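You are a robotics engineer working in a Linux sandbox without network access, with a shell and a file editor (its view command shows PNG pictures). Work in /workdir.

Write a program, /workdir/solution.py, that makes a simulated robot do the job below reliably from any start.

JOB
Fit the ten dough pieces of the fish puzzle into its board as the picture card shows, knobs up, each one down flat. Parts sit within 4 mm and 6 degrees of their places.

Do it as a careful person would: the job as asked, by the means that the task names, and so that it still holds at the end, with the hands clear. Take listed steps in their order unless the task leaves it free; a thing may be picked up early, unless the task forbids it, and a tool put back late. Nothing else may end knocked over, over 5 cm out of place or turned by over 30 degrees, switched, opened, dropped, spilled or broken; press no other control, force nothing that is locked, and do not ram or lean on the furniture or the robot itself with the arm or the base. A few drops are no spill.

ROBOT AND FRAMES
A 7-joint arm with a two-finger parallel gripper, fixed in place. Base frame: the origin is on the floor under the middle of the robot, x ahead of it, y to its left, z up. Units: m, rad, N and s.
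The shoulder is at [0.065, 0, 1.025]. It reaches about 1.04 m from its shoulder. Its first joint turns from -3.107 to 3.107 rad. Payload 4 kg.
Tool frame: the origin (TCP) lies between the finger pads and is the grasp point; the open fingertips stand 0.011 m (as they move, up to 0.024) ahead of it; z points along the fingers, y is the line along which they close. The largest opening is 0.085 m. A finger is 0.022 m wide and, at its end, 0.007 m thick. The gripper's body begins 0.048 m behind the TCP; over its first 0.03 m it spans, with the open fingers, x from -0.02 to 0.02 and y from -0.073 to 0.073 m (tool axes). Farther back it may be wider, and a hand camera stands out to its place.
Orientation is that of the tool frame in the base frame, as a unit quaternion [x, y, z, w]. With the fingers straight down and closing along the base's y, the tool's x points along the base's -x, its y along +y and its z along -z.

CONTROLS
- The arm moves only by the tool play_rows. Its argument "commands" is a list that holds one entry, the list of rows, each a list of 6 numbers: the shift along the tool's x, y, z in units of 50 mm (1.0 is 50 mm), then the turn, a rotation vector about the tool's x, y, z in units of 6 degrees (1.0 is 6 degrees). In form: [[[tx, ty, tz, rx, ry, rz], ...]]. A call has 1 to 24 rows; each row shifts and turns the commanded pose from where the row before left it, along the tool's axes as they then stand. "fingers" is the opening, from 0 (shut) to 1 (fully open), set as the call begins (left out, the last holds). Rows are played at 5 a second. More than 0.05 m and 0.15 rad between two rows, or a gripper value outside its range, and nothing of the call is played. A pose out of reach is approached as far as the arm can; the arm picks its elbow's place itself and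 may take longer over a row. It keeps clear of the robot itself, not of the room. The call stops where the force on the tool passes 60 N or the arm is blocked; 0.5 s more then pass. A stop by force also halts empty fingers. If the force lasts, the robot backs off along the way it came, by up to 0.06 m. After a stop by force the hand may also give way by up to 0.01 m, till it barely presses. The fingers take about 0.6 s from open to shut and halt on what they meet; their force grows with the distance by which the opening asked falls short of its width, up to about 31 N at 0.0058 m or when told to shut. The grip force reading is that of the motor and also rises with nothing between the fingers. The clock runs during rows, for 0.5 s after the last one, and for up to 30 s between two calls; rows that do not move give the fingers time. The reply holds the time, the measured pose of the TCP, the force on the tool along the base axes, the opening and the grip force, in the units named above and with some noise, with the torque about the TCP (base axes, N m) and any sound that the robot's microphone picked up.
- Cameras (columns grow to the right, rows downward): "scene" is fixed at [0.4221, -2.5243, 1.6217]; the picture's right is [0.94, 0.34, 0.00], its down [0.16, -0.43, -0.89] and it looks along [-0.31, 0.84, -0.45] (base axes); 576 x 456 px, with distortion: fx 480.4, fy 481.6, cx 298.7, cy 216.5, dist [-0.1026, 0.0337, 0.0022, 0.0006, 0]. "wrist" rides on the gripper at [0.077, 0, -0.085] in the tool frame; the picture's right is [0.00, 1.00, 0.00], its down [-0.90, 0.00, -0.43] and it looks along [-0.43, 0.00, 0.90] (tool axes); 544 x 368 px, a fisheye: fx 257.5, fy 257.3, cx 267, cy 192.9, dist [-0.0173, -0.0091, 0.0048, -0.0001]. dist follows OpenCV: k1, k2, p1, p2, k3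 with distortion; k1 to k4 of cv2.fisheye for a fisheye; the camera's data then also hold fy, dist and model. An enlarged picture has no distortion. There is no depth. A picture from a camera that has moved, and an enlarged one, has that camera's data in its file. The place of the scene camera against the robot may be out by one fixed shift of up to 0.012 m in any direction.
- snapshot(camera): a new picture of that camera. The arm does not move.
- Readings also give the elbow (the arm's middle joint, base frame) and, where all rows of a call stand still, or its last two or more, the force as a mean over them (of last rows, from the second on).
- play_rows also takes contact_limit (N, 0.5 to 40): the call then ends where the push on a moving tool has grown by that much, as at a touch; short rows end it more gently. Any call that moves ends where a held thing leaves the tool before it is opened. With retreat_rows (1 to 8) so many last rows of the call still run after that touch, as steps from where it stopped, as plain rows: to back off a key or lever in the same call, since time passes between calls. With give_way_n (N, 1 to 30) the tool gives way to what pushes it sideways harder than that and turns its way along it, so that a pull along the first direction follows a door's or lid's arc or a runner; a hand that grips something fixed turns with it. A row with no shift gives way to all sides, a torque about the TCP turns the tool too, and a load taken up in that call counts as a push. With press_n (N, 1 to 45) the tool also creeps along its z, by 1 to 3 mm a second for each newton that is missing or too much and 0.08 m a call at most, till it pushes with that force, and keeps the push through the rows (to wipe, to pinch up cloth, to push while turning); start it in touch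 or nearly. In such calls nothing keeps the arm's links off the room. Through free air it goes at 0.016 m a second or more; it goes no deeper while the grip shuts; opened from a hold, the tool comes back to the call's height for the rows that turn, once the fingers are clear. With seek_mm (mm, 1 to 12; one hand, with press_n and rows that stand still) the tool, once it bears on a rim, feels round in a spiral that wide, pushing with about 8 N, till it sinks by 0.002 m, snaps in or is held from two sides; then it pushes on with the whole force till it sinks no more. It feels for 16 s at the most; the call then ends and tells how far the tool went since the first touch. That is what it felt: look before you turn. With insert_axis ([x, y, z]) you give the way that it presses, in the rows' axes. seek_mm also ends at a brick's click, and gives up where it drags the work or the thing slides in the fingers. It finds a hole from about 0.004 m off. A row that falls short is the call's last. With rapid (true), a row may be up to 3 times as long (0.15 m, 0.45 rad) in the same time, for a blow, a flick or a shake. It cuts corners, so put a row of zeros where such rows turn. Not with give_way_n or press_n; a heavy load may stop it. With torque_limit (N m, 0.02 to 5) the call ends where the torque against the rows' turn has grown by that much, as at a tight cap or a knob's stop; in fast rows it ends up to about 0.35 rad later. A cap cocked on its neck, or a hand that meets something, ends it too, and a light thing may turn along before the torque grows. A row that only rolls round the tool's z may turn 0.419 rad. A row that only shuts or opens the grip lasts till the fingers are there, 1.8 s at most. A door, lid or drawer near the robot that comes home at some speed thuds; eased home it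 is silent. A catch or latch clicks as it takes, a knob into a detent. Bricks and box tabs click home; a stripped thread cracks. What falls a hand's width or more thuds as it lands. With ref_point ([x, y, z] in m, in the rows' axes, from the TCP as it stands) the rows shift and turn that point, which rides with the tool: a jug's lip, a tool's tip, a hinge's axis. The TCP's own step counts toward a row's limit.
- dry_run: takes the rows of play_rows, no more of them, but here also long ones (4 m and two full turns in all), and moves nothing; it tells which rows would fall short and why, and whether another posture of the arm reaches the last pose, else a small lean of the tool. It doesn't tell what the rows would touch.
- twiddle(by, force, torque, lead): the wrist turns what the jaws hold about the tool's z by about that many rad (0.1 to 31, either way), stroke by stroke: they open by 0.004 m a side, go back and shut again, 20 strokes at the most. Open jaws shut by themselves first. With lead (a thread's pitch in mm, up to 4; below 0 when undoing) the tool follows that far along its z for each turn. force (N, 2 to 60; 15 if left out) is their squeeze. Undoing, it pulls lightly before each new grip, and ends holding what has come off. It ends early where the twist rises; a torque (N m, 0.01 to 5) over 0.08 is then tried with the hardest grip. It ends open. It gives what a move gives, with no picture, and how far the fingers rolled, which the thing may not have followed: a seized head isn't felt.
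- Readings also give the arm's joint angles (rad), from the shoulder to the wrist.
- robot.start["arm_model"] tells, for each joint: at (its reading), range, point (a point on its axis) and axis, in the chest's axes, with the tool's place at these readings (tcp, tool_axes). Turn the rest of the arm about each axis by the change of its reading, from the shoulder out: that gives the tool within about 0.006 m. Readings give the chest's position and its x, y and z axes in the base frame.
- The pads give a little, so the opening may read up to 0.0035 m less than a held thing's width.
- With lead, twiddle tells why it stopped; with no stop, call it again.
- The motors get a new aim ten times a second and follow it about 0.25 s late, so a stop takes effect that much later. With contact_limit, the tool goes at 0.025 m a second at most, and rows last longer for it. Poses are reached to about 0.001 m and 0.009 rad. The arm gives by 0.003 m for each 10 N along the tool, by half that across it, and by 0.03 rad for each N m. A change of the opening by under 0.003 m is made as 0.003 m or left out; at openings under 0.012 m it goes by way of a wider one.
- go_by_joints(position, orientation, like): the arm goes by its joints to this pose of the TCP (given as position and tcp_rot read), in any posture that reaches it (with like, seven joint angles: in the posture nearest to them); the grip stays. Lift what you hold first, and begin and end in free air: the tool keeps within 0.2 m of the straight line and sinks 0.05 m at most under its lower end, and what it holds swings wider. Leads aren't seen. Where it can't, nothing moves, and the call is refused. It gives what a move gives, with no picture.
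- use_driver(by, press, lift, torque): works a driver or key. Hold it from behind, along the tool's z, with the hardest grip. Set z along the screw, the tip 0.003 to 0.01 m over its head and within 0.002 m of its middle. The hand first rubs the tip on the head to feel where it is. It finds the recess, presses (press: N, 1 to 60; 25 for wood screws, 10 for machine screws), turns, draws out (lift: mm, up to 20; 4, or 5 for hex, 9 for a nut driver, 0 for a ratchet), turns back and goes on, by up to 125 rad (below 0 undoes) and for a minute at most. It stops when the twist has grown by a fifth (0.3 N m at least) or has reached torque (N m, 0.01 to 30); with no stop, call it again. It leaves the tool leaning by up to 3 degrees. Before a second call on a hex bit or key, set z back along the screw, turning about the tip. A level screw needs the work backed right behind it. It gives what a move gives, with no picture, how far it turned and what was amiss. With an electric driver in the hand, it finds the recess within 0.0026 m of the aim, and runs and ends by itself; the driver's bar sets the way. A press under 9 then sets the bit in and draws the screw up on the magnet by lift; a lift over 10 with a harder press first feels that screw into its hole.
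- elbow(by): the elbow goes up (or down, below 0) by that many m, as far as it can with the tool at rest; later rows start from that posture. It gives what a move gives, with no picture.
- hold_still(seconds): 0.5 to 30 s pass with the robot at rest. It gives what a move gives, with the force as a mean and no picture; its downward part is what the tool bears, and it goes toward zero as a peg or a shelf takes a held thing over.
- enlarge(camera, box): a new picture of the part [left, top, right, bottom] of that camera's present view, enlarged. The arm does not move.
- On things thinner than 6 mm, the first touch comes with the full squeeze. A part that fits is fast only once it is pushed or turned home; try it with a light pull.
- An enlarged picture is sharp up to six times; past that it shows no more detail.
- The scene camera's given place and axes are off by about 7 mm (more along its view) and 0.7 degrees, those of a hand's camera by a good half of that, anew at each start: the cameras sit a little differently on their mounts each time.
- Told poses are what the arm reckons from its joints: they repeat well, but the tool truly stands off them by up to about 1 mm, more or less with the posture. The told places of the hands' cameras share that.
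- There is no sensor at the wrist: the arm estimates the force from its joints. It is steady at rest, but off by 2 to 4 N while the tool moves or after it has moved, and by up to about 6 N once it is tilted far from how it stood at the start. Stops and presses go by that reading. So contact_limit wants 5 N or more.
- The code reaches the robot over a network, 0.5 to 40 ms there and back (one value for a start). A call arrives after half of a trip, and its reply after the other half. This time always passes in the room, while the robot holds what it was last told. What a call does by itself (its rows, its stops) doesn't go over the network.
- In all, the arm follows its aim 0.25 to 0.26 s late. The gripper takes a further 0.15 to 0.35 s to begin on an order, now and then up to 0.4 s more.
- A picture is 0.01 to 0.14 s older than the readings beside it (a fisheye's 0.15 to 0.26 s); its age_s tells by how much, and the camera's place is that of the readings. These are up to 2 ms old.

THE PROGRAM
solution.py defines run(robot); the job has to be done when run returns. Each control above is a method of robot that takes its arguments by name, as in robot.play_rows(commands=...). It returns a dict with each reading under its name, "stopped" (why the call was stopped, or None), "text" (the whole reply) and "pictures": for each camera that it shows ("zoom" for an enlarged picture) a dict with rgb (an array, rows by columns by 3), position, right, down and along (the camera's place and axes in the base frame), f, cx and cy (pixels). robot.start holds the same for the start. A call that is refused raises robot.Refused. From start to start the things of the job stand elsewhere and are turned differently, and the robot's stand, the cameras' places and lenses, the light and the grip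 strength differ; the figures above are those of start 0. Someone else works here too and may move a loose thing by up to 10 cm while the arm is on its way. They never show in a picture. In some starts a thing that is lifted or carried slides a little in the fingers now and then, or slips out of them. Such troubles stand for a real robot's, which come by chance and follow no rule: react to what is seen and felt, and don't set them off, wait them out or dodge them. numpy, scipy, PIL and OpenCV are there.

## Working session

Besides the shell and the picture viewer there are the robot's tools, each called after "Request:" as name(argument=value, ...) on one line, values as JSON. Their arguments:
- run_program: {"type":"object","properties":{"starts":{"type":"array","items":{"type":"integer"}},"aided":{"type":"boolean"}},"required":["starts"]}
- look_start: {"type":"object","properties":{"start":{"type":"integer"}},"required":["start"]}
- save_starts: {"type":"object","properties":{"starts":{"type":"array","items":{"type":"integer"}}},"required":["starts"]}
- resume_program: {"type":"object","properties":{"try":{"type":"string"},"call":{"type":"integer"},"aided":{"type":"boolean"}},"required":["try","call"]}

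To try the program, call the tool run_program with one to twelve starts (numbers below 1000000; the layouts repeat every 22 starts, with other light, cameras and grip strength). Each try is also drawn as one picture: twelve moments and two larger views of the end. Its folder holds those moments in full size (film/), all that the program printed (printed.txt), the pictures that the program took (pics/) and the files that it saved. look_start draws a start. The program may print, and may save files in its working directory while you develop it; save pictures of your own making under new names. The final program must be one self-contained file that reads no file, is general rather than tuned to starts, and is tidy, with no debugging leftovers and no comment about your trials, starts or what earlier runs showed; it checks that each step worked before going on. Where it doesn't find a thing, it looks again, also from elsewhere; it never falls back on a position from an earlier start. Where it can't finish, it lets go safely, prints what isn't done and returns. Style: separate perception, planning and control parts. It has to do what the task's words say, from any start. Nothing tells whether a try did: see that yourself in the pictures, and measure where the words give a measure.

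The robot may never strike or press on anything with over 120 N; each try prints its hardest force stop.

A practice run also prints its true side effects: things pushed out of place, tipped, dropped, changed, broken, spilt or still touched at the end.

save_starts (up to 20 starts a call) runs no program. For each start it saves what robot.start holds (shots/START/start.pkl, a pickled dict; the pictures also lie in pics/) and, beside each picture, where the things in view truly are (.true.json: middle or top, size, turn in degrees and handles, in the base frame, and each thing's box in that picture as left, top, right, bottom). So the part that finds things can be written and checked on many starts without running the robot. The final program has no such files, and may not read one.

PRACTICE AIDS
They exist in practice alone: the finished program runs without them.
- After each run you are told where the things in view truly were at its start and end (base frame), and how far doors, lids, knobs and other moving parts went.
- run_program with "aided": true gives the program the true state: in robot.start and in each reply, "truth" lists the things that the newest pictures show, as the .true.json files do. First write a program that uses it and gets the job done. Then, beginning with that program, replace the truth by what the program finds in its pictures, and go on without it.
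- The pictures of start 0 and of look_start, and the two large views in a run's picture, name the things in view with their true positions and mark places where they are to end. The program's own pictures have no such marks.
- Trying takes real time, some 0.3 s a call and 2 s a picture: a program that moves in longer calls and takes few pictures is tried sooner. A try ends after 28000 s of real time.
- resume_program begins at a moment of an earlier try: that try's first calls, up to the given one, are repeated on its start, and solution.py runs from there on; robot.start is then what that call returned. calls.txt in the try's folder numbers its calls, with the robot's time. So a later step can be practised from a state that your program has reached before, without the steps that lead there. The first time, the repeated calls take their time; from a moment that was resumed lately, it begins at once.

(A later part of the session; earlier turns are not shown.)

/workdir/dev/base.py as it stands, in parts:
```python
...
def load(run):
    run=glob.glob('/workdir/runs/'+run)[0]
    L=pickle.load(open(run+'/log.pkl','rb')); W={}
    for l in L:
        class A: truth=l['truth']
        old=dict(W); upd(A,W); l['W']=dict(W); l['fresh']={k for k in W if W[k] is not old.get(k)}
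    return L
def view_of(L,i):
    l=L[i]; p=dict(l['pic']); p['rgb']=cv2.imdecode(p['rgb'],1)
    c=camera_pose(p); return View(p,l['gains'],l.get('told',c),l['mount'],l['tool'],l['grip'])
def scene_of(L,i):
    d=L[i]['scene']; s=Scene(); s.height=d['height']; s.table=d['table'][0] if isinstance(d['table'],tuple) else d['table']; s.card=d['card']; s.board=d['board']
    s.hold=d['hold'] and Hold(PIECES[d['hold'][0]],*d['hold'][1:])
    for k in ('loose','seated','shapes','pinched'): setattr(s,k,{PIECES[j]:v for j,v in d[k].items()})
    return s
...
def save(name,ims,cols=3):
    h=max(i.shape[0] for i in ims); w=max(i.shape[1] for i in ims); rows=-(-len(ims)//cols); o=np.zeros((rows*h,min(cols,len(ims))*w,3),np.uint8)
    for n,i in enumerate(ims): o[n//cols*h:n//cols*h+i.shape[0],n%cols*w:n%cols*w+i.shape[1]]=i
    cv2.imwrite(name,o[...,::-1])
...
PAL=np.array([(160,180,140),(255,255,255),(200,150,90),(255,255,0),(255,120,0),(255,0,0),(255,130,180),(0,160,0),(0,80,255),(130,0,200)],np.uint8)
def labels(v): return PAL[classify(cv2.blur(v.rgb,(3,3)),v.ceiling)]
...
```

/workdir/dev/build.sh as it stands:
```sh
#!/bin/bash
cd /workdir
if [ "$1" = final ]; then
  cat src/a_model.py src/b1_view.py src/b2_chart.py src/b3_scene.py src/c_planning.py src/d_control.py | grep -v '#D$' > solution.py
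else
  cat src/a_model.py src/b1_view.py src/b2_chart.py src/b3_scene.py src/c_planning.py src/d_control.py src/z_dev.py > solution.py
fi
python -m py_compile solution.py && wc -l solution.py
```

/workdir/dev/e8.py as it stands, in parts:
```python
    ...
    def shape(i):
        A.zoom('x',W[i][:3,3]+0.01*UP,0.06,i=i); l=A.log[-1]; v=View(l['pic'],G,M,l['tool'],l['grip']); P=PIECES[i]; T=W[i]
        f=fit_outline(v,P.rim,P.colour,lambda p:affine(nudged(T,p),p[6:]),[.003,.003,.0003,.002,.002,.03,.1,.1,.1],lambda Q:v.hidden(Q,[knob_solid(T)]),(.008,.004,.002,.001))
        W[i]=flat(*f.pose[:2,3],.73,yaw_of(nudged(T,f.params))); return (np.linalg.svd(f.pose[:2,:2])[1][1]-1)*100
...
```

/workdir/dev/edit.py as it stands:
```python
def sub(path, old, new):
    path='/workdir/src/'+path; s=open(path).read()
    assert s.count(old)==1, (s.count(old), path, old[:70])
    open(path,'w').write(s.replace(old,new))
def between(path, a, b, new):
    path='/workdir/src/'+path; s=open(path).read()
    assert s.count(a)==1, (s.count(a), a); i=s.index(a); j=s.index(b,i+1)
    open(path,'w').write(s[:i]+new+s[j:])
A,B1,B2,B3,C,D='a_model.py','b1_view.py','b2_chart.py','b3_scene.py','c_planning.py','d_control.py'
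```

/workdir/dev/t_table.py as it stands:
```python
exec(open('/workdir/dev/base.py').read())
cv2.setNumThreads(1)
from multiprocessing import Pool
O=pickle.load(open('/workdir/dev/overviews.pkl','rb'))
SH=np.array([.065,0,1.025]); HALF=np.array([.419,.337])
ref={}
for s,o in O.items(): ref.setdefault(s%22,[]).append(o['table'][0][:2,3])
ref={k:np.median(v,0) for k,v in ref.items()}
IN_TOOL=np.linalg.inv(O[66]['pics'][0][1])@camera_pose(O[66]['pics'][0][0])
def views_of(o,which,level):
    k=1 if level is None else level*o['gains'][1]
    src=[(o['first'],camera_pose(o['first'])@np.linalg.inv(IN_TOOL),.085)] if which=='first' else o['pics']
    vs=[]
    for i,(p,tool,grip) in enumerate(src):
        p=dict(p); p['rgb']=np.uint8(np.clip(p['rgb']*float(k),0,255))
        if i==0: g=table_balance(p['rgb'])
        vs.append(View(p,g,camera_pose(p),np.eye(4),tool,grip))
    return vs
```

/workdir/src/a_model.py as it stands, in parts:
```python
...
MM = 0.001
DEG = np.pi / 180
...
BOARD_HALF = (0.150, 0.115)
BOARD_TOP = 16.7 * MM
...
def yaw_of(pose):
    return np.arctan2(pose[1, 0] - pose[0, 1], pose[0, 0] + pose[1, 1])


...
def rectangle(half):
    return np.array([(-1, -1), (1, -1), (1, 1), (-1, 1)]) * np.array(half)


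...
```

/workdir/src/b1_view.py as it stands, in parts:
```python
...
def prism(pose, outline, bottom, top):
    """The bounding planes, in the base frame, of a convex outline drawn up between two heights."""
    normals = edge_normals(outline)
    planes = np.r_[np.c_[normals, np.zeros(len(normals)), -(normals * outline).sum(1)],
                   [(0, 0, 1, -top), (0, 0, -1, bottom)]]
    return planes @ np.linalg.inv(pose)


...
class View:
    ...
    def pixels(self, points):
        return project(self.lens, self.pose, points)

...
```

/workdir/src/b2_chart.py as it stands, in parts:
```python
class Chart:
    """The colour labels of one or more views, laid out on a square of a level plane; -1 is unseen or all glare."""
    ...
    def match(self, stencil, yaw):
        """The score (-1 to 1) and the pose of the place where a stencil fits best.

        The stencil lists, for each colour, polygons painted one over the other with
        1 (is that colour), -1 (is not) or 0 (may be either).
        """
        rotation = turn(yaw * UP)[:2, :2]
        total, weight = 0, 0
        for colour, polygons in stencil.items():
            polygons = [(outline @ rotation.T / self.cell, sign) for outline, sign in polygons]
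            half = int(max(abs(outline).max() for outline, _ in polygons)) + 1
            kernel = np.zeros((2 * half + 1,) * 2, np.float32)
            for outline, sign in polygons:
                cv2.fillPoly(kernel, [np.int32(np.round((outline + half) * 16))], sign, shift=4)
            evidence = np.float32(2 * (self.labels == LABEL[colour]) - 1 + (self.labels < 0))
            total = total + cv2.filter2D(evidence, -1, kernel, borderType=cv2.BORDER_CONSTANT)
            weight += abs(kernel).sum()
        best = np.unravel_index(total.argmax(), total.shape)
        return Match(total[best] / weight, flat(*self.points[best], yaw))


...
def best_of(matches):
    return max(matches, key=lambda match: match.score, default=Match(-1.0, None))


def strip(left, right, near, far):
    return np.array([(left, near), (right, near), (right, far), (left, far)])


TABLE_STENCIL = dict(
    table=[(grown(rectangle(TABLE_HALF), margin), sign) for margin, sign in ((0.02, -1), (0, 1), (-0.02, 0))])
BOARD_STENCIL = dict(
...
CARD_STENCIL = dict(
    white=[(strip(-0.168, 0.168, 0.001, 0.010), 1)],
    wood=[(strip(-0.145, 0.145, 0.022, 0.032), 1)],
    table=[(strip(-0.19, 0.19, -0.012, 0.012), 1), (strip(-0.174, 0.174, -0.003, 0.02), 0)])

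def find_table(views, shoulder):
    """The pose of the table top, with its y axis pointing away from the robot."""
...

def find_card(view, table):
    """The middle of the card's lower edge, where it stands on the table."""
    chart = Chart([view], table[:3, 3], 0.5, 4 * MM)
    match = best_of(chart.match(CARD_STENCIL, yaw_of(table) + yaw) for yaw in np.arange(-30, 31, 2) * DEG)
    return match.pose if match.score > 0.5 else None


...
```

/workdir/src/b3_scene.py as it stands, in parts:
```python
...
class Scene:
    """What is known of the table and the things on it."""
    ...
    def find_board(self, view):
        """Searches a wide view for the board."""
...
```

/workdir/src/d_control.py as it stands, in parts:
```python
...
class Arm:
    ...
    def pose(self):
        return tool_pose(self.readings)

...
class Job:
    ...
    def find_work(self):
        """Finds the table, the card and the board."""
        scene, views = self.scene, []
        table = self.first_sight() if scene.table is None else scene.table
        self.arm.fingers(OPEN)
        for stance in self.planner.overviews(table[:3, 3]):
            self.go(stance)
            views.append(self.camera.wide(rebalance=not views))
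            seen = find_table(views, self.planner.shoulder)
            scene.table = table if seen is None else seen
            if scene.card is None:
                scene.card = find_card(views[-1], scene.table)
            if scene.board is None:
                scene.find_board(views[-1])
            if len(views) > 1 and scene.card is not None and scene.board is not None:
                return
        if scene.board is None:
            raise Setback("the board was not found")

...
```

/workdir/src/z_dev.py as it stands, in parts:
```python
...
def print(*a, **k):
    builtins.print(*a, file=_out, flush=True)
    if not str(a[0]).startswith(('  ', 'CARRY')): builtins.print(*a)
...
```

```bash
cd /workdir; cat > dev/t_card85.py <<'E'
exec(open('/workdir/dev/base.py').read())
L=load('083_start85')
v=view_of(L,1); v2=view_of(L,2)
save('/tmp/v.png',[np.uint8(v.lens['rgb']),labels(v),np.uint8(v2.lens['rgb']),labels(v2)],2)
print(L[1]['gains'], v.ceiling)
E
python dev/t_card85.py
```

```text
[0.61 0.65 0.64] [150.1  160.61 157.9 ]
```

View /tmp/v.png

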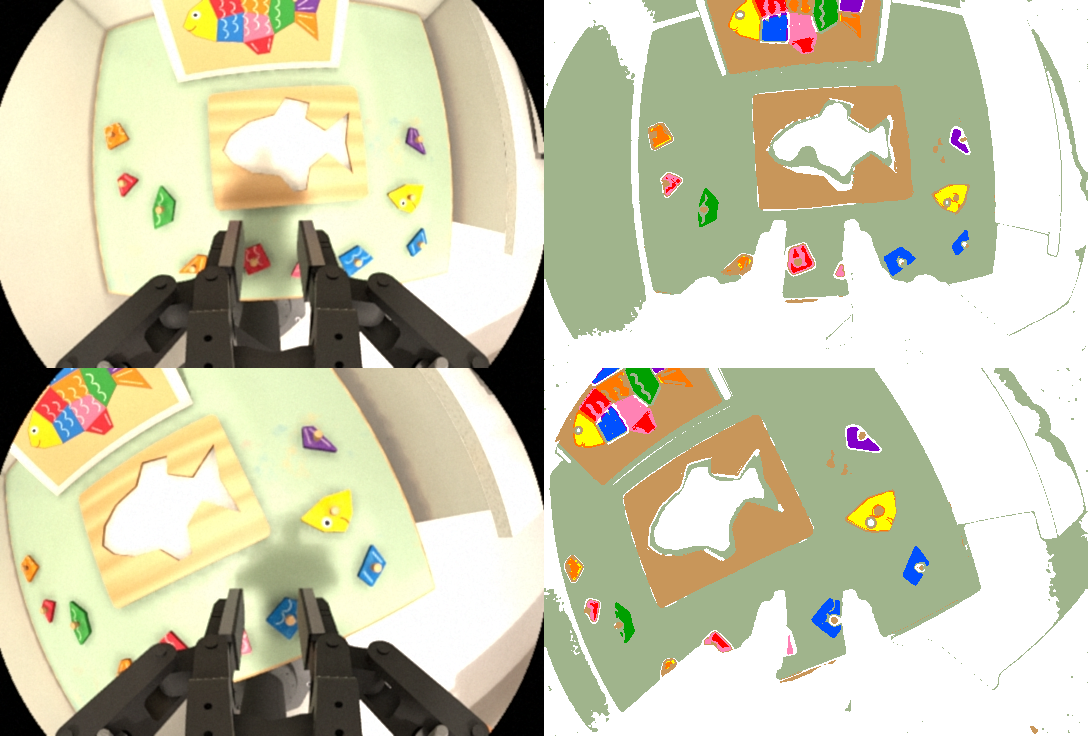

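```bash
cd /workdir; cp -r src dev/src_ctx11; cat > /tmp/e.py <<'E'
exec(open('/workdir/dev/edit.py').read())
sub(B2,'''def find_card(view, table):
    """The middle of the card's lower edge, where it stands on the table."""
    chart = Chart([view], table[:3, 3], 0.5, 4 * MM)
''','''def find_card(view, table, board):
    """The middle of the card's lower edge, where it stands on the table.  The board's edge looks much like it."""
    chart = Chart([view], table[:3, 3], 0.5, 4 * MM, [prism(board, rectangle(BOARD_HALF), 0, BOARD_TOP)])
''')
sub(D,'''            if scene.card is None:
                scene.card = find_card(views[-1], scene.table)
            if scene.board is None:
                scene.find_board(views[-1])
            if len(views) > 1 and scene.card is not None and scene.board is not None:
                return
''','''            if scene.board is None and not scene.find_board(views[-1]):
                continue
            if scene.card is None:
                scene.card = find_card(views[-1], scene.table, scene.board)
            if len(views) > 1 and scene.card is not None:
                return
''')
sub(D,'"""Finds the table, the card and the board."""','"""Finds the table, the board and the card."""')
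E
python /tmp/e.py
cat > dev/t_card2.py <<'E'
exec(open('/workdir/dev/t_table.py').read())
import builtins
def print(*a,**k):
    if not str(a[0]).startswith('  '): builtins.print(*a,**k)
def score_card(view,table,board):
    chart = Chart([view], table[:3, 3], 0.5, 4 * MM, [prism(board, rectangle(BOARD_HALF), 0, BOARD_TOP)])
    return best_of(chart.match(CARD_STENCIL, yaw_of(table) + yaw) for yaw in np.arange(-30, 31, 2) * DEG)
def one(a):
    s,level=a; o=O[s]; vs=views_of(o,'over',level); sc=Scene(); out=[]
    for n in (1,2):
        sc.table=find_table(vs[:n],SH)
        if sc.table is None: sc.table=o['table'][0]
        if sc.board is None and not sc.find_board(vs[n-1]): out.append('nb'); continue
        m=score_card(vs[n-1],sc.table,sc.board)
        out.append((round(float(m.score),2),round(np.linalg.norm(m.pose[:2,3]-o['card'][:2,3])*1e3),round(np.linalg.norm(sc.board[:2,3]-o['board'][:2,3])*1e3)))
        if m.score>0.5: break
    return s,level,out
with Pool(2) as P:
    for level in (None,1.55,1.8):
        R=P.map(one,[(s,level) for s in list(O)[::(1 if level is None else 2)]])
        good=[r for r in R if len(r[2])==1 and r[2][0][1]<20 and r[2][0][2]<20]
        print(level,len(good),len(R),'min score',min(r[2][0][0] for r in good),'max err',max(r[2][0][1] for r in good))
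        for r in R:
            if r not in good: print('bad',r)
for run in ('083_start85','081_start73'):
    L=load(run); sc=Scene()
    for i in (1,2):
        v=view_of(L,i); sc.table=scene_of(L,3).table; sc.board=None
        ok=sc.find_board(v); print(run,i,ok)
        if ok: m=score_card(v,sc.table,sc.board); print('card',m.score,m.pose[:3,3],'board',sc.board[:3,3])
E
time python dev/t_card2.py
```

```text
multiprocessing.pool.RemoteTraceback: 
"""
Traceback (most recent call last):
  File "/workdir/dev/t_card2.py", line 15, in one
    out.append((round(float(m.score),2),round(np.linalg.norm(m.pose[:2,3]-o['card'][:2,3])*1e3),round(np.linalg.norm(sc.board[:2,3]-o['board'][:2,3])*1e3)))
                                                                          ~~~~~~~~~^^^^^^
TypeError: 'NoneType' object is not subscriptable
"""

The above exception was the direct cause of the following exception:

Traceback (most recent call last):
  File "/workdir/dev/t_card2.py", line 20, in <module>
    R=P.map(one,[(s,level) for s in list(O)[::(1 if level is None else 2)]])
TypeError: 'NoneType' object is not subscriptable

real	0m43.013s
user	1m23.226s
sys	0m0.823s
```

```bash
cd /workdir; python - <<'E'
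s=open('dev/t_card2.py').read()
s=s.replace("s,level=a; o=O[s];","s,level=a; o=O[s]\n    if o['card'] is None or o['board'] is None: return s,level,[(9,0,0)]\n   ")
open('dev/t_card2.py','w').write(s)
E
time python dev/t_card2.py 2>&1 | tail -30
```

```text
bad (38, 1.8, ['nb', 'nb'])
bad (40, 1.8, ['nb', 'nb'])
bad (42, 1.8, ['nb', 'nb'])
bad (45, 1.8, ['nb', 'nb'])
bad (46, 1.8, ['nb', 'nb'])
bad (48, 1.8, ['nb', 'nb'])
bad (50, 1.8, ['nb', 'nb'])
bad (52, 1.8, ['nb', 'nb'])
bad (54, 1.8, ['nb', 'nb'])
bad (56, 1.8, ['nb', 'nb'])
bad (58, 1.8, ['nb', 'nb'])
bad (60, 1.8, ['nb', 'nb'])
bad (62, 1.8, ['nb', (0.37, 270, 7)])
bad (64, 1.8, ['nb', 'nb'])
bad (67, 1.8, ['nb', 'nb'])
bad (68, 1.8, ['nb', (0.69, 7, 5)])
bad (70, 1.8, ['nb', 'nb'])
bad (72, 1.8, ['nb', 'nb'])
bad (74, 1.8, ['nb', 'nb'])
bad (76, 1.8, ['nb', (0.45, 3, 1)])
bad (1006, 1.8, ['nb', (0.38, 13, 3)])
bad (1112, 1.8, ['nb', 'nb'])
083_start85 1 True
card 0.49499285 [0.63 0.55 0.73] board [0.55 0.39 0.73]
083_start85 2 True
card 0.4747191 [0.62 0.55 0.73] board [0.55 0.39 0.73]
081_start73 1 True
card 0.2360515 [0.69 0.47 0.73] board [0.52 0.39 0.73]
081_start73 2 True
card 0.2546495 [0.66 0.45 0.73] board [0.52 0.39 0.73]
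real	1m38.364s
user	3m7.391s
sys	0m1.570s
```

```bash
cd /workdir; cat > dev/t_card3.py <<'E'
exec(open('/workdir/dev/base.py').read())
ims=[]
for run in ('083_start85','081_start73'):
    L=load(run); S=scene_of(L,len(L)-1); print(run,None if S.card is None else S.card[:3,3],L[1]['gains'])
    v=view_of(L,1); t=scene_of(L,3).table
    c=Chart([v],t[:3,3],0.5,2*MM)
    raw=cv2.remap(v.lens['rgb'],v.pixels(c.points).astype(np.float32),None,cv2.INTER_LINEAR)
    ims+=[raw[::-1],np.r_[PAL,[(0,0,0)]].astype(np.uint8)[c.labels][::-1]]
    print(v.lens['rgb'][60:90:2,260])
save('/tmp/v.png',ims,2)
E
python dev/t_card3.py
```

```text
083_start85 [0.47 0.29 0.73] [0.61 0.65 0.64]
[[254 235 149]
 [255 236 152]
 [255 250 196]
 [255 254 235]
 [255 254 232]
 [240 240 202]
 [198 207 161]
 [209 219 171]
 [224 234 184]
 [234 243 193]
 [234 243 194]
 [233 240 193]
 [228 237 187]
 [224 233 182]
 [237 229 170]]
081_start73 [0.68 0.48 0.73] [0.59 0.61 0.6 ]
[[243 238 220]
 [242 239 219]
 [245 242 222]
 [248 245 225]
 [249 245 225]
 [251 247 226]
 [251 247 227]
 [251 247 227]
 [249 245 225]
 [247 244 222]
 [250 246 225]
 [255 252 232]
 [254 252 231]
 [254 252 232]
 [255 254 234]]
```

View /tmp/v.png

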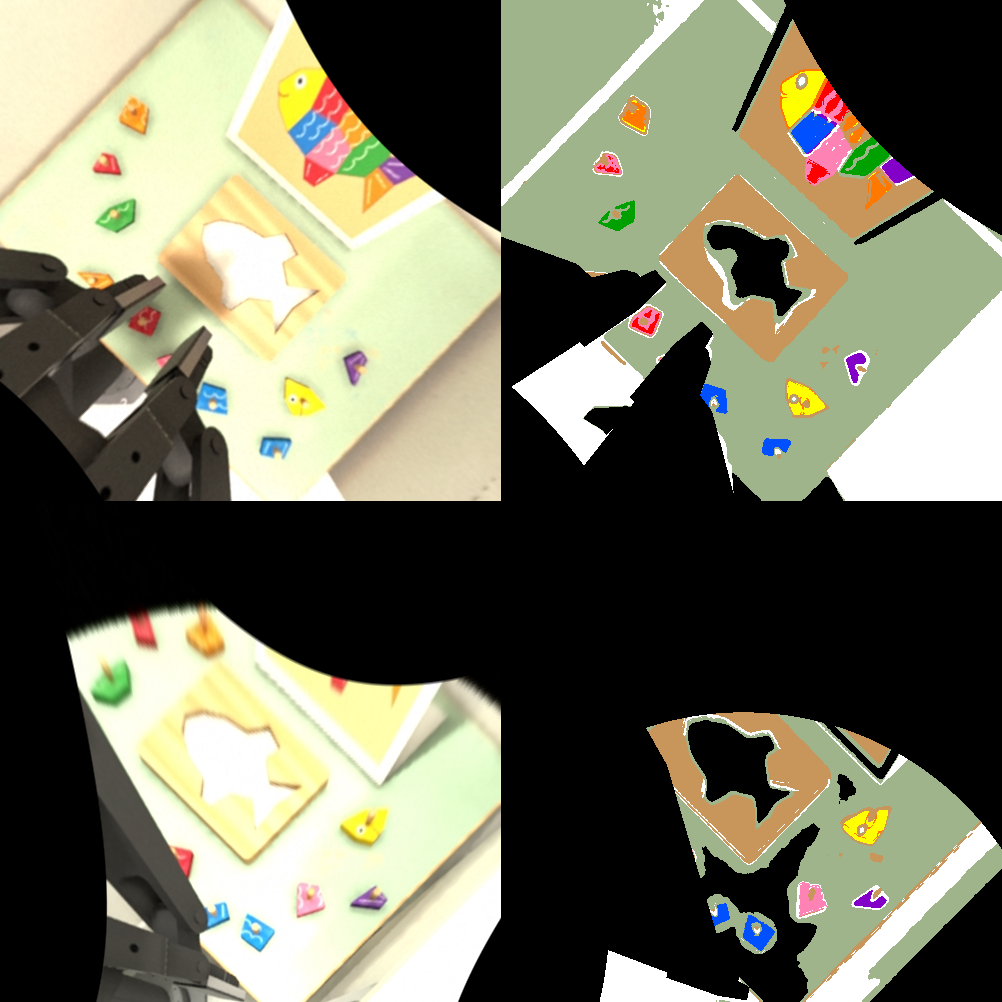

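```bash
cd /workdir; cat > /tmp/e.py <<'E'
exec(open('/workdir/dev/edit.py').read())
sub(B2,'''    white=[(strip(-0.168, 0.168, 0.001, 0.010), 1)],
    wood=[(strip(-0.145, 0.145, 0.022, 0.032), 1)],
''','''    white=[(strip(-0.168, 0.168, 0.001, 0.010), 0.5)],
    wood=[(strip(-0.145, 0.145, 0.022, 0.032), 2)],
''')
sub(B2,'''        The stencil lists, for each colour, polygons painted one over the other with
        1 (is that colour), -1 (is not) or 0 (may be either).
''','''        The stencil lists, for each colour, polygons painted one over the other with a weight:
        positive (is that colour), negative (is not) or 0 (may be either).
''')
sub(B2,'''            polygons = [(outline @ rotation.T / self.cell, sign) for outline, sign in polygons]
''','''            polygons = [(outline @ rotation.T / self.cell, weight) for outline, weight in polygons]
''')
sub(B2,'''            for outline, sign in polygons:
                cv2.fillPoly(kernel, [np.int32(np.round((outline + half) * 16))], sign, shift=4)
''','''            for outline, weight in polygons:
                cv2.fillPoly(kernel, [np.int32(np.round((outline + half) * 16))], weight, shift=4)
''')
sub(B2,"total, weight = 0, 0","total, most = 0, 0")
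sub(B2,"weight += abs(kernel).sum()","most += abs(kernel).sum()")
sub(B2,"total[best] / weight,","total[best] / most,")
sub(B2,"margin), sign) for margin, sign in","margin), weight) for margin, weight in")
E
python /tmp/e.py; sed -i 's/for level in (None,1.55,1.8)/for level in (None,1.4,1.55)/; s/for i in (1,2):$/for i in ((1,2) if "85" in run else (2,3)):/' dev/t_card2.py; time python dev/t_card2.py 2>&1 | tail -40
```

```text
None 61 61 min score 0.8 max err 10
1.4 29 31 min score 0.68 max err 17
bad (34, 1.4, ['nb', (0.72, 5, 2)])
bad (42, 1.4, ['nb', (0.76, 4, 5)])
1.55 20 31 min score 0.68 max err 17
bad (22, 1.55, ['nb', 'nb'])
bad (28, 1.55, ['nb', (0.83, 2, 3)])
bad (34, 1.55, ['nb', 'nb'])
bad (38, 1.55, ['nb', (0.89, 4, 0)])
bad (42, 1.55, ['nb', 'nb'])
bad (50, 1.55, ['nb', 'nb'])
bad (52, 1.55, ['nb', 'nb'])
bad (58, 1.55, ['nb', 'nb'])
bad (62, 1.55, ['nb', (0.77, 5, 7)])
bad (74, 1.55, ['nb', (0.83, 3, 8)])
bad (1112, 1.55, ['nb', (0.62, 37, 7)])
083_start85 1 True
card 0.78409785 [0.63 0.55 0.73] board [0.55 0.39 0.73]
083_start85 2 True
card 0.7805859 [0.63 0.54 0.73] board [0.55 0.39 0.73]
081_start73 2 True
card 0.2379205 [0.65 0.45 0.73] board [0.52 0.39 0.73]
081_start73 3 True
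card 0.25321102 [0.44 0.29 0.73] board [0.52 0.39 0.73]
real	1m27.965s
user	2m48.091s
sys	0m1.935s
```

```bash
cd /workdir; cat > dev/t_glare4.py <<'E'
exec(open('/workdir/dev/t_table.py').read())
ims=[]
for s in (22,34,50,58):
    o=O[s]; vs=views_of(o,'over',1.55); sc=Scene(); sc.table=o['table'][0]; v=vs[0]
    print(s,v.ceiling/247,o['gains']); sc.find_board(v)
    ims+=[v.lens['rgb'],labels(v)]
save('/tmp/v.png',ims,2)
E
python dev/t_glare4.py; python - <<'E'
import glob,pickle,numpy as np,re
G={}
for d in sorted(glob.glob('/workdir/runs/0[6-8]*')):
    try: L=pickle.load(open(d+'/log.pkl','rb'))
    except Exception: continue
    if len(L)>5: G[int(d.split('start')[1])]=1/L[5]['gains'][1]
print(len(G),np.round(np.sort(list(G.values())),2))
E
```

```text
22 [0.55 0.57 0.59] [1.08 1.12 1.09]
   find board 0.36 0.28 100
34 [0.56 0.58 0.58] [1.32 1.35 1.31]
   find board 0.36 0.45 109
50 [0.53 0.56 0.58] [1.28 1.36 1.41]
   find board 0.41 0.22 103
58 [0.54 0.59 0.6 ] [0.9  0.97 0.96]
   find board 0.64 0.53 299
50 [0.47 0.52 0.75 0.78 0.78 0.79 0.81 0.81 0.81 0.81 0.82 0.83 0.83 0.83
 0.84 0.84 0.84 0.85 0.87 0.87 0.87 0.87 0.88 0.88 0.88 0.89 0.91 0.91
 0.92 0.93 0.93 0.93 0.94 0.94 0.95 0.96 0.98 1.   1.01 1.03 1.06 1.08
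 1.08 1.09 1.12 1.16 1.23 1.32 1.55 1.64]
```

View /tmp/v.png

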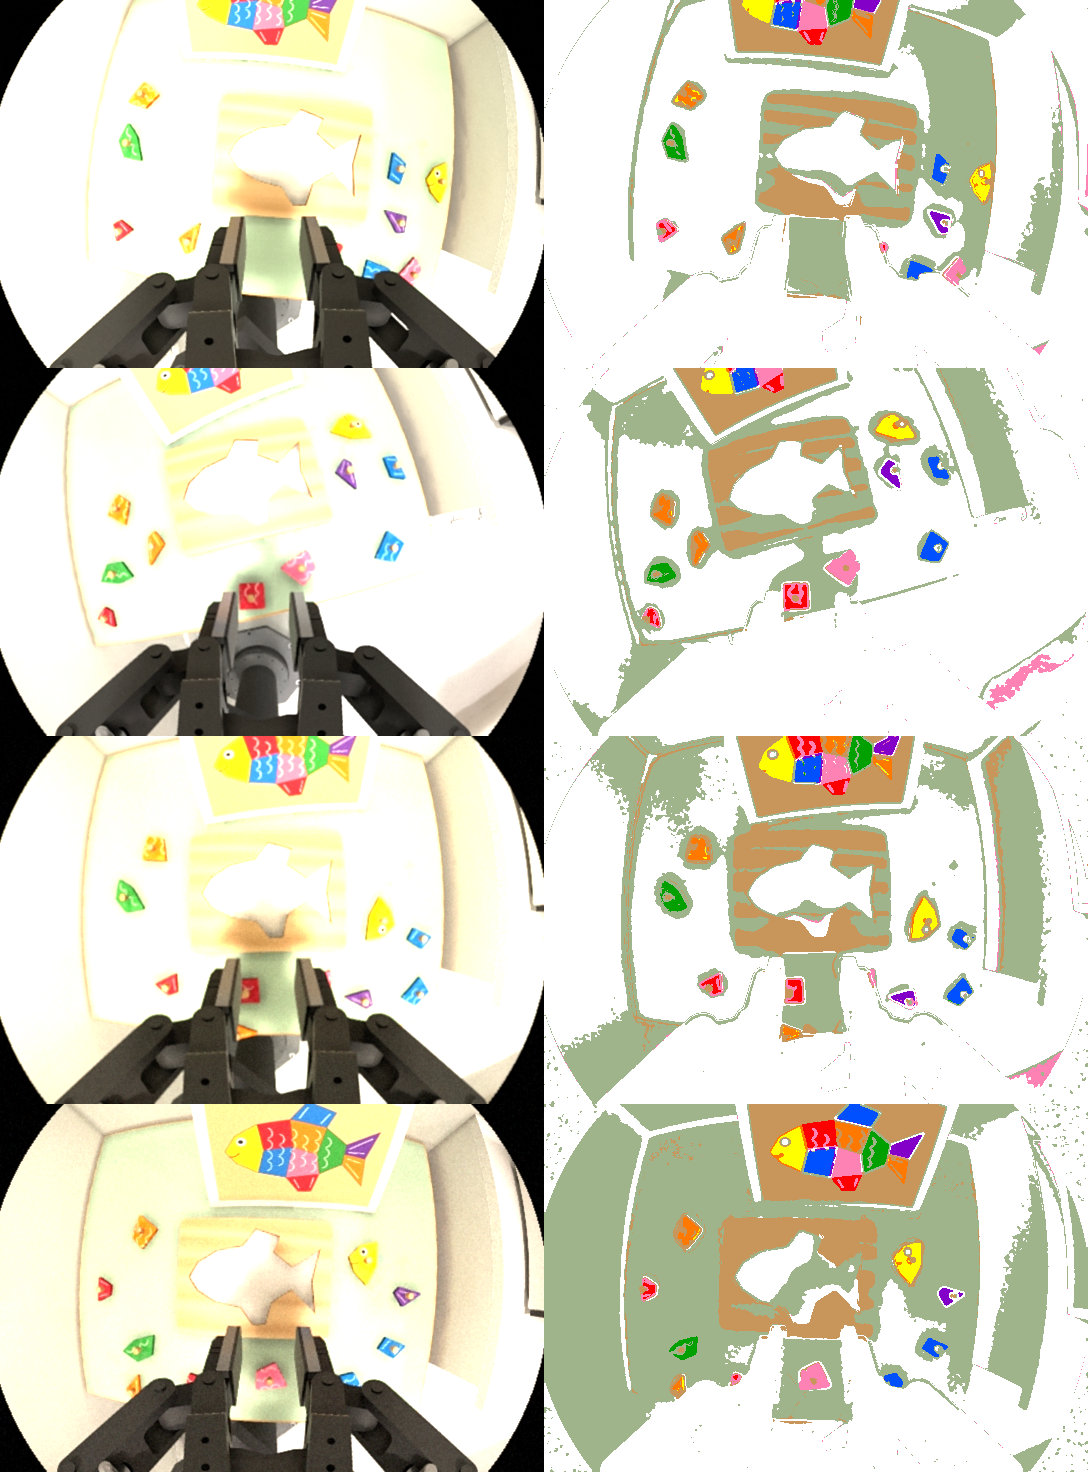

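```bash
cd /workdir; dev/build.sh; cat runs/082_start84/printed.txt | head -30; wc -l runs/082_start84/calls.txt; ls runs/082_start84/pics | wc -l; sed -n 1,12p runs/082_start84/calls.txt | cut -c1-200
```

```text
2039 solution.py
The purple upper tail: it is not seen in the fingers.
The pink lower middle: it has slid in the fingers.
The pink lower middle: it has slid in the fingers.
The pink lower middle: it has slid in the fingers.
The pink lower middle: it has slid in the fingers.
The pink lower middle: it has slid in the fingers.
The pink lower middle: it catches on an edge.
The pink lower middle: it has slid in the fingers.
The pink lower middle: it has slid in the fingers.
The pink lower middle: it has slid in the fingers.
The pink lower middle: it has slid in the fingers.
Not in place: pink lower middle.
1244 runs/082_start84/calls.txt
560
1 0.0 s snapshot
2 1.7 s play_rows
3 3.1 s play_rows
4 4.5 s play_rows
5 5.8 s play_rows
6 7.2 s play_rows
7 8.5 s play_rows
8 9.3 s go_by_joints
9 10.2 s play_rows
10 10.2 s snapshot
11 13.0 s play_rows
12 13.8 s go_by_joints
```

Request:
run_program(starts=[85])

```text
start 85: the program ran to its end; ended at 563 s after 533 calls; force stops 0; side effects: none; picture: runs/084_start85/film.png
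truly, at the start (base frame, m): puzzle board middle [0.552, 0.39, 0.738], turned -44.0 degrees; puzzle piece middle [0.645, 0.128, 0.747], turned 54.0 degrees; puzzle piece middle [0.341, 0.289, 0.747], turned 145.0 degrees; puzzle piece middle [0.473, 0.134, 0.747], turned -97.0 degrees; puzzle piece middle [0.326, 0.697, 0.747], turned 162.0 degrees; puzzle piece middle [0.403, 0.2, 0.747], turned -66.0 degrees; puzzle piece middle [0.291, 0.495, 0.747], turned -59.0 degrees; puzzle piece middle [0.757, 0.192, 0.747], turned -150.0 degrees; puzzle piece middle [0.244, 0.375, 0.747], turned -141.0 degrees; puzzle piece middle [0.596, 0.036, 0.747], turned -173.0 degrees; puzzle piece middle [0.272, 0.597, 0.747], turned 162.0 degrees; picture card middle [0.693, 0.608, 0.858], turned -43.0 degrees
truly, at the end (base frame, m): puzzle board middle [0.552, 0.39, 0.738], turned -44.0 degrees; puzzle piece middle [0.484, 0.455, 0.755], turned -43.0 degrees; puzzle piece middle [0.542, 0.441, 0.755], turned -43.0 degrees; puzzle piece middle [0.504, 0.401, 0.755], turned -43.0 degrees; puzzle piece middle [0.577, 0.406, 0.755], turned -44.0 degrees; puzzle piece middle [0.54, 0.367, 0.755], turned -43.0 degrees; puzzle piece middle [0.59, 0.357, 0.755], turned -43.0 degrees; puzzle piece middle [0.642, 0.341, 0.755], turned -43.0 degrees; puzzle piece middle [0.602, 0.303, 0.755], turned -43.0 degrees; puzzle piece middle [0.612, 0.432, 0.755], turned -44.0 degrees; puzzle piece middle [0.511, 0.335, 0.755], turned -44.0 degrees; picture card middle [0.693, 0.608, 0.858], turned -43.0 degrees
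All ten pieces are down flat in their places.
calls 533 pics 112 real 288 attempts [1, 1, 1, 1, 1, 1, 1, 1, 1, 1]
worst offset [0.9  0.97]
```

```bash
cd /workdir; ls runs/082_start84/pics/*.png | xargs -n1 basename | sort -n | sed 's/_zoom.png/z/; s/_wrist.png/w/' | tr '\n' ' '; echo; ls runs/082_start84; cat runs/082_start84/pics/$(ls runs/082_start84/pics | grep zoom.json | tail -1)
```

```text
000_scene.png 000w 001w 011w 016w 021z 028z 034z 041z 050z 056z 063w 064z 065z 066z 067z 068z 069z 071z 072z 073z 077w 078z 079z 084w 085z 086z 096z 102z 109z 112z 118z 130z 138z 144z 151z 154z 157z 167z 174z 180z 185z 189z 194z 204z 213z 219z 226z 230z 235z 238z 241z 244z 254z 269z 274z 287z 291z 294z 303z 316z 322z 329z 332z 335z 345z 360z 365z 372z 375z 378z 387z 396z 401z 409z 412z 415z 422z 435z 443z 448z 454z 457z 462z 471z 479z 484z 495z 498z 502z 505z 508z 511z 514z 515w 518z 527z 536z 541z 546z 549z 552z 555z 561z 576z 583z 588z 594z 595w 599z 600w 603z 604w 607z 610z 611w 618z 632z 639z 644z 649z 652z 653w 656z 659z 660w 663z 664w 667z 671z 672w 678z 690z 698z 704z 709z 712z 718z 730z 737z 743z 748z 749w 752z 753w 759z 771z 782z 787z 792z 795z 796w 799z 802z 803w 806z 807w 812z 815z 816w 819z 820w 823z 833z 845z 852z 857z 863z 866z 867w 870z 876z 879z 880w 887z 899z 908z 913z 920z 923z 926z 929z 932z 937z 947z 951z 957z 975z 980z 985z 997z 1009z 1014z 1019z 1020w 1023z 1026z 1029z 1032z 1035z 1038z 1041z 1042w 1050z 1063z 1070z 1075z 1082z 1083w 1086z 1087w 1092z 1095z 1096w 1103z 1116z 1125z 1130z 1136z 1139z 1140w 1145z 1148z 1149w 1152z 1153w 1159z 1172z 1178z 1179z 1180z 1181z 1182z 1183z 1184z 1185z 1186z 1187z 1195z 1200z 1201z 1202z 1203z 1204z 1205z 1206z 1207z 1208z 1209z 1214z 1224z 1229z 1234z 1246z 1253z 1259z 1264z 1267z 1270z 1279z 1284z 1285z 1286z 1287z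 1288z 1289z 1290z 1291z 1292z 1293z 1297z 1298z 1299z 1300z 1301z 1302z 1303z 1304z 1305z 1306z 
calls.txt
film
film.png
pics
printed.txt
solution.py
{"position": [0.2943, 0.4448, 0.923], "right": [0.7559, 0.6547, -0.0015], "down": [0.6374, -0.7355, 0.2296], "along": [0.1493, -0.1746, -0.9733], "f": 452.9, "cx": 269.0, "cy": 414.6, "age_s": 0.165}
```

```bash
cd /workdir; cat > dev/mont.py <<'E'
import sys,glob,cv2,numpy as np
d=glob.glob('/workdir/runs/'+sys.argv[1])[0]; ims=[]
for n in sys.argv[2:]:
    im=cv2.imread(glob.glob(f'{d}/pics/{int(n):03d}_*.png')[0]); k=min(400/im.shape[1],400/im.shape[0]); im=cv2.resize(im,None,fx=k,fy=k,interpolation=cv2.INTER_AREA)
    o=np.zeros((400,400,3),np.uint8); o[:im.shape[0],:im.shape[1]]=im; cv2.putText(o,n,(5,20),0,.7,(255,255,0),2); ims.append(o)
while len(ims)%4: ims.append(0*ims[0])
cv2.imwrite('/tmp/v.png',np.vstack([np.hstack(ims[i:i+4]) for i in range(0,len(ims),4)]))
E
python dev/mont.py 082_start84 583 588 594 595 599 603 607 610 618 632 639 644 649 652 656 659
```

```text
(no output)
```

View /tmp/v.png

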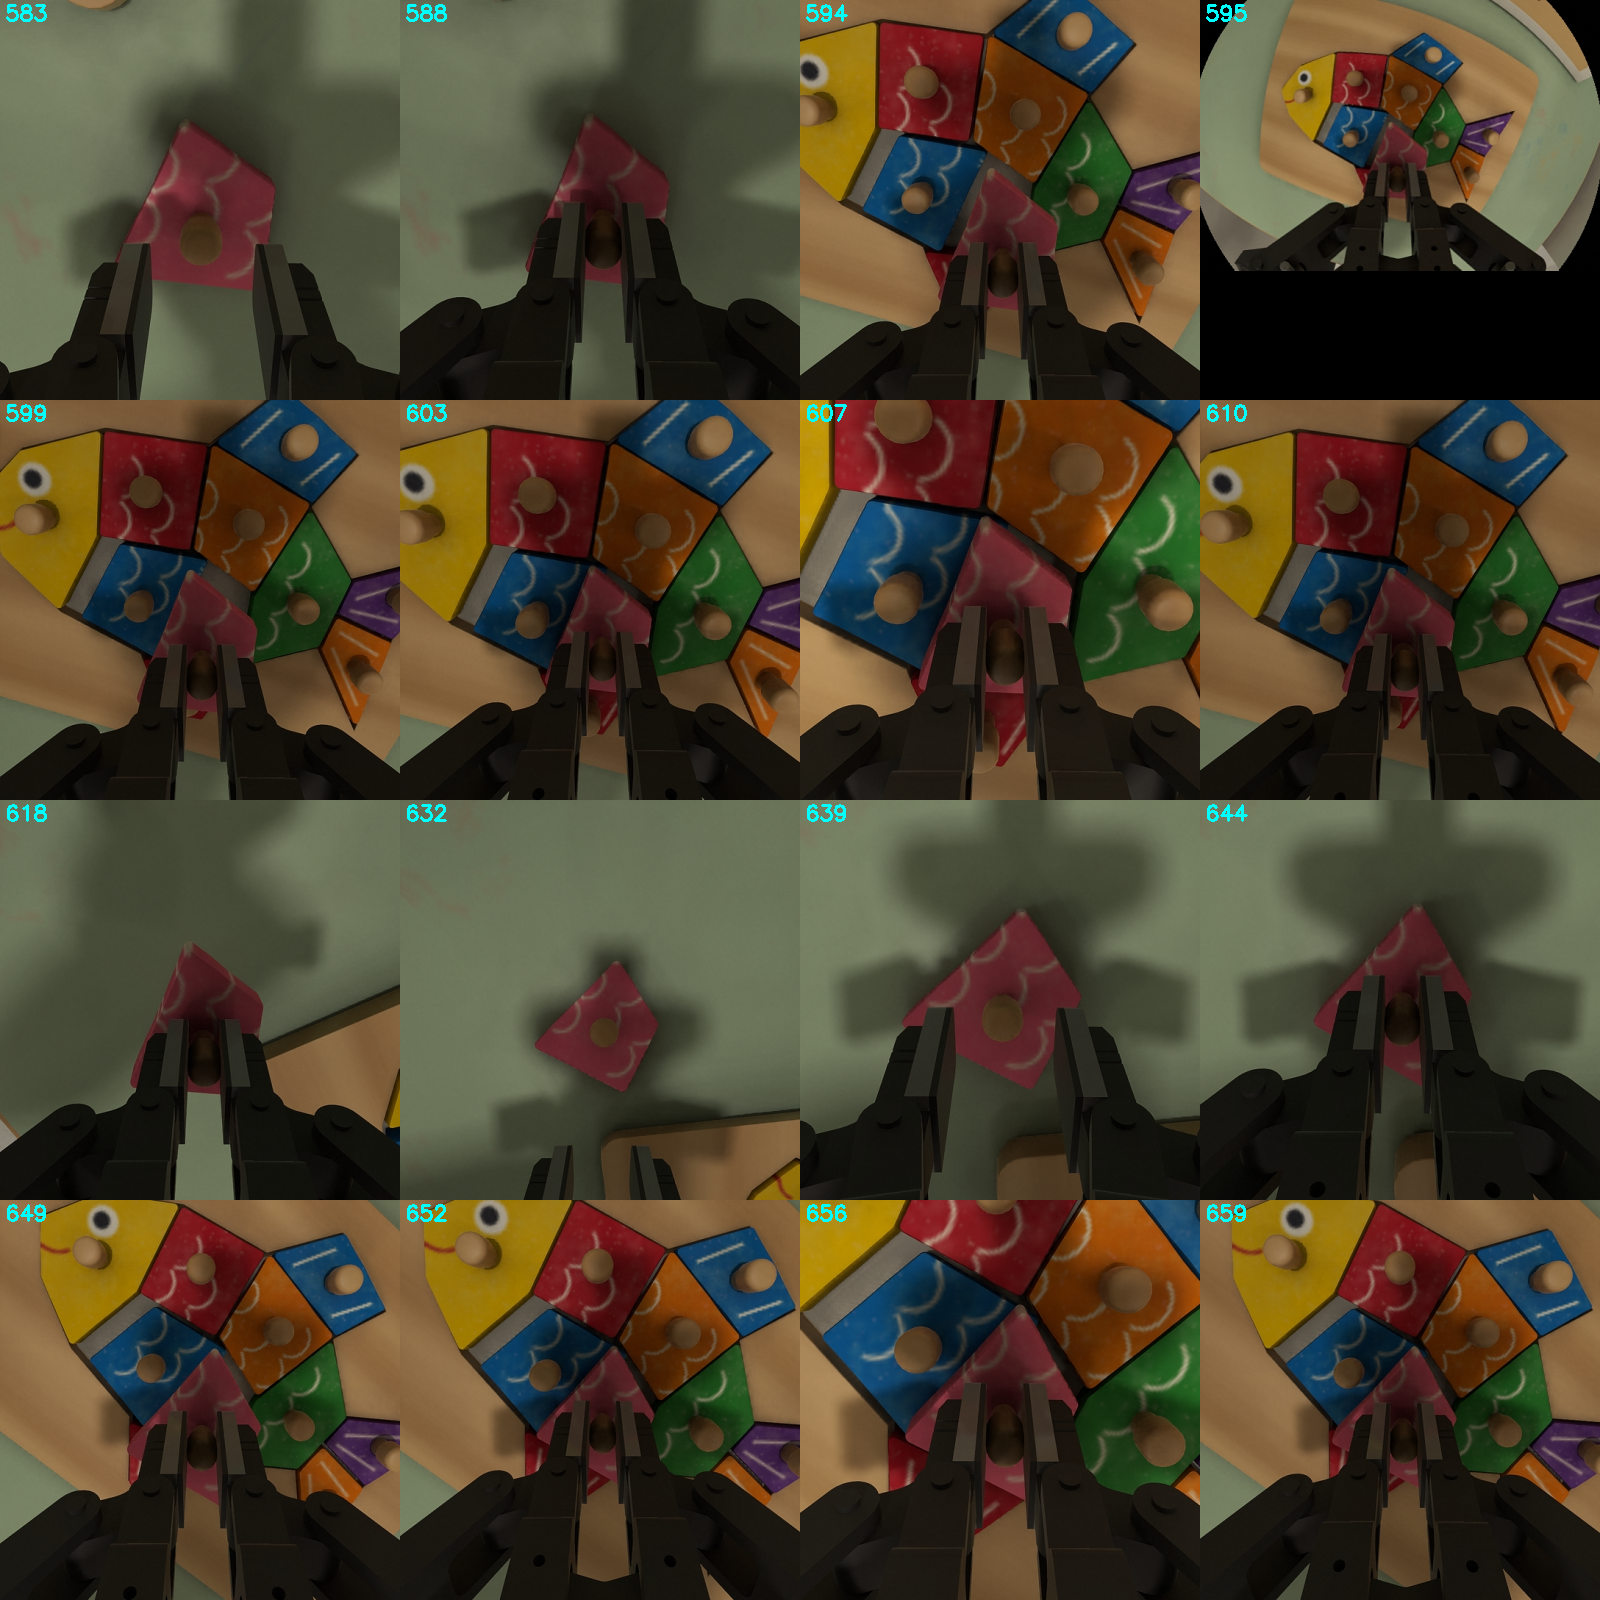

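```bash
cd /workdir; python dev/mont.py 082_start84 422 462 471 495 498 502 505 508 511 514 515 518 546 552 555 561
```

```text
(no output)
```

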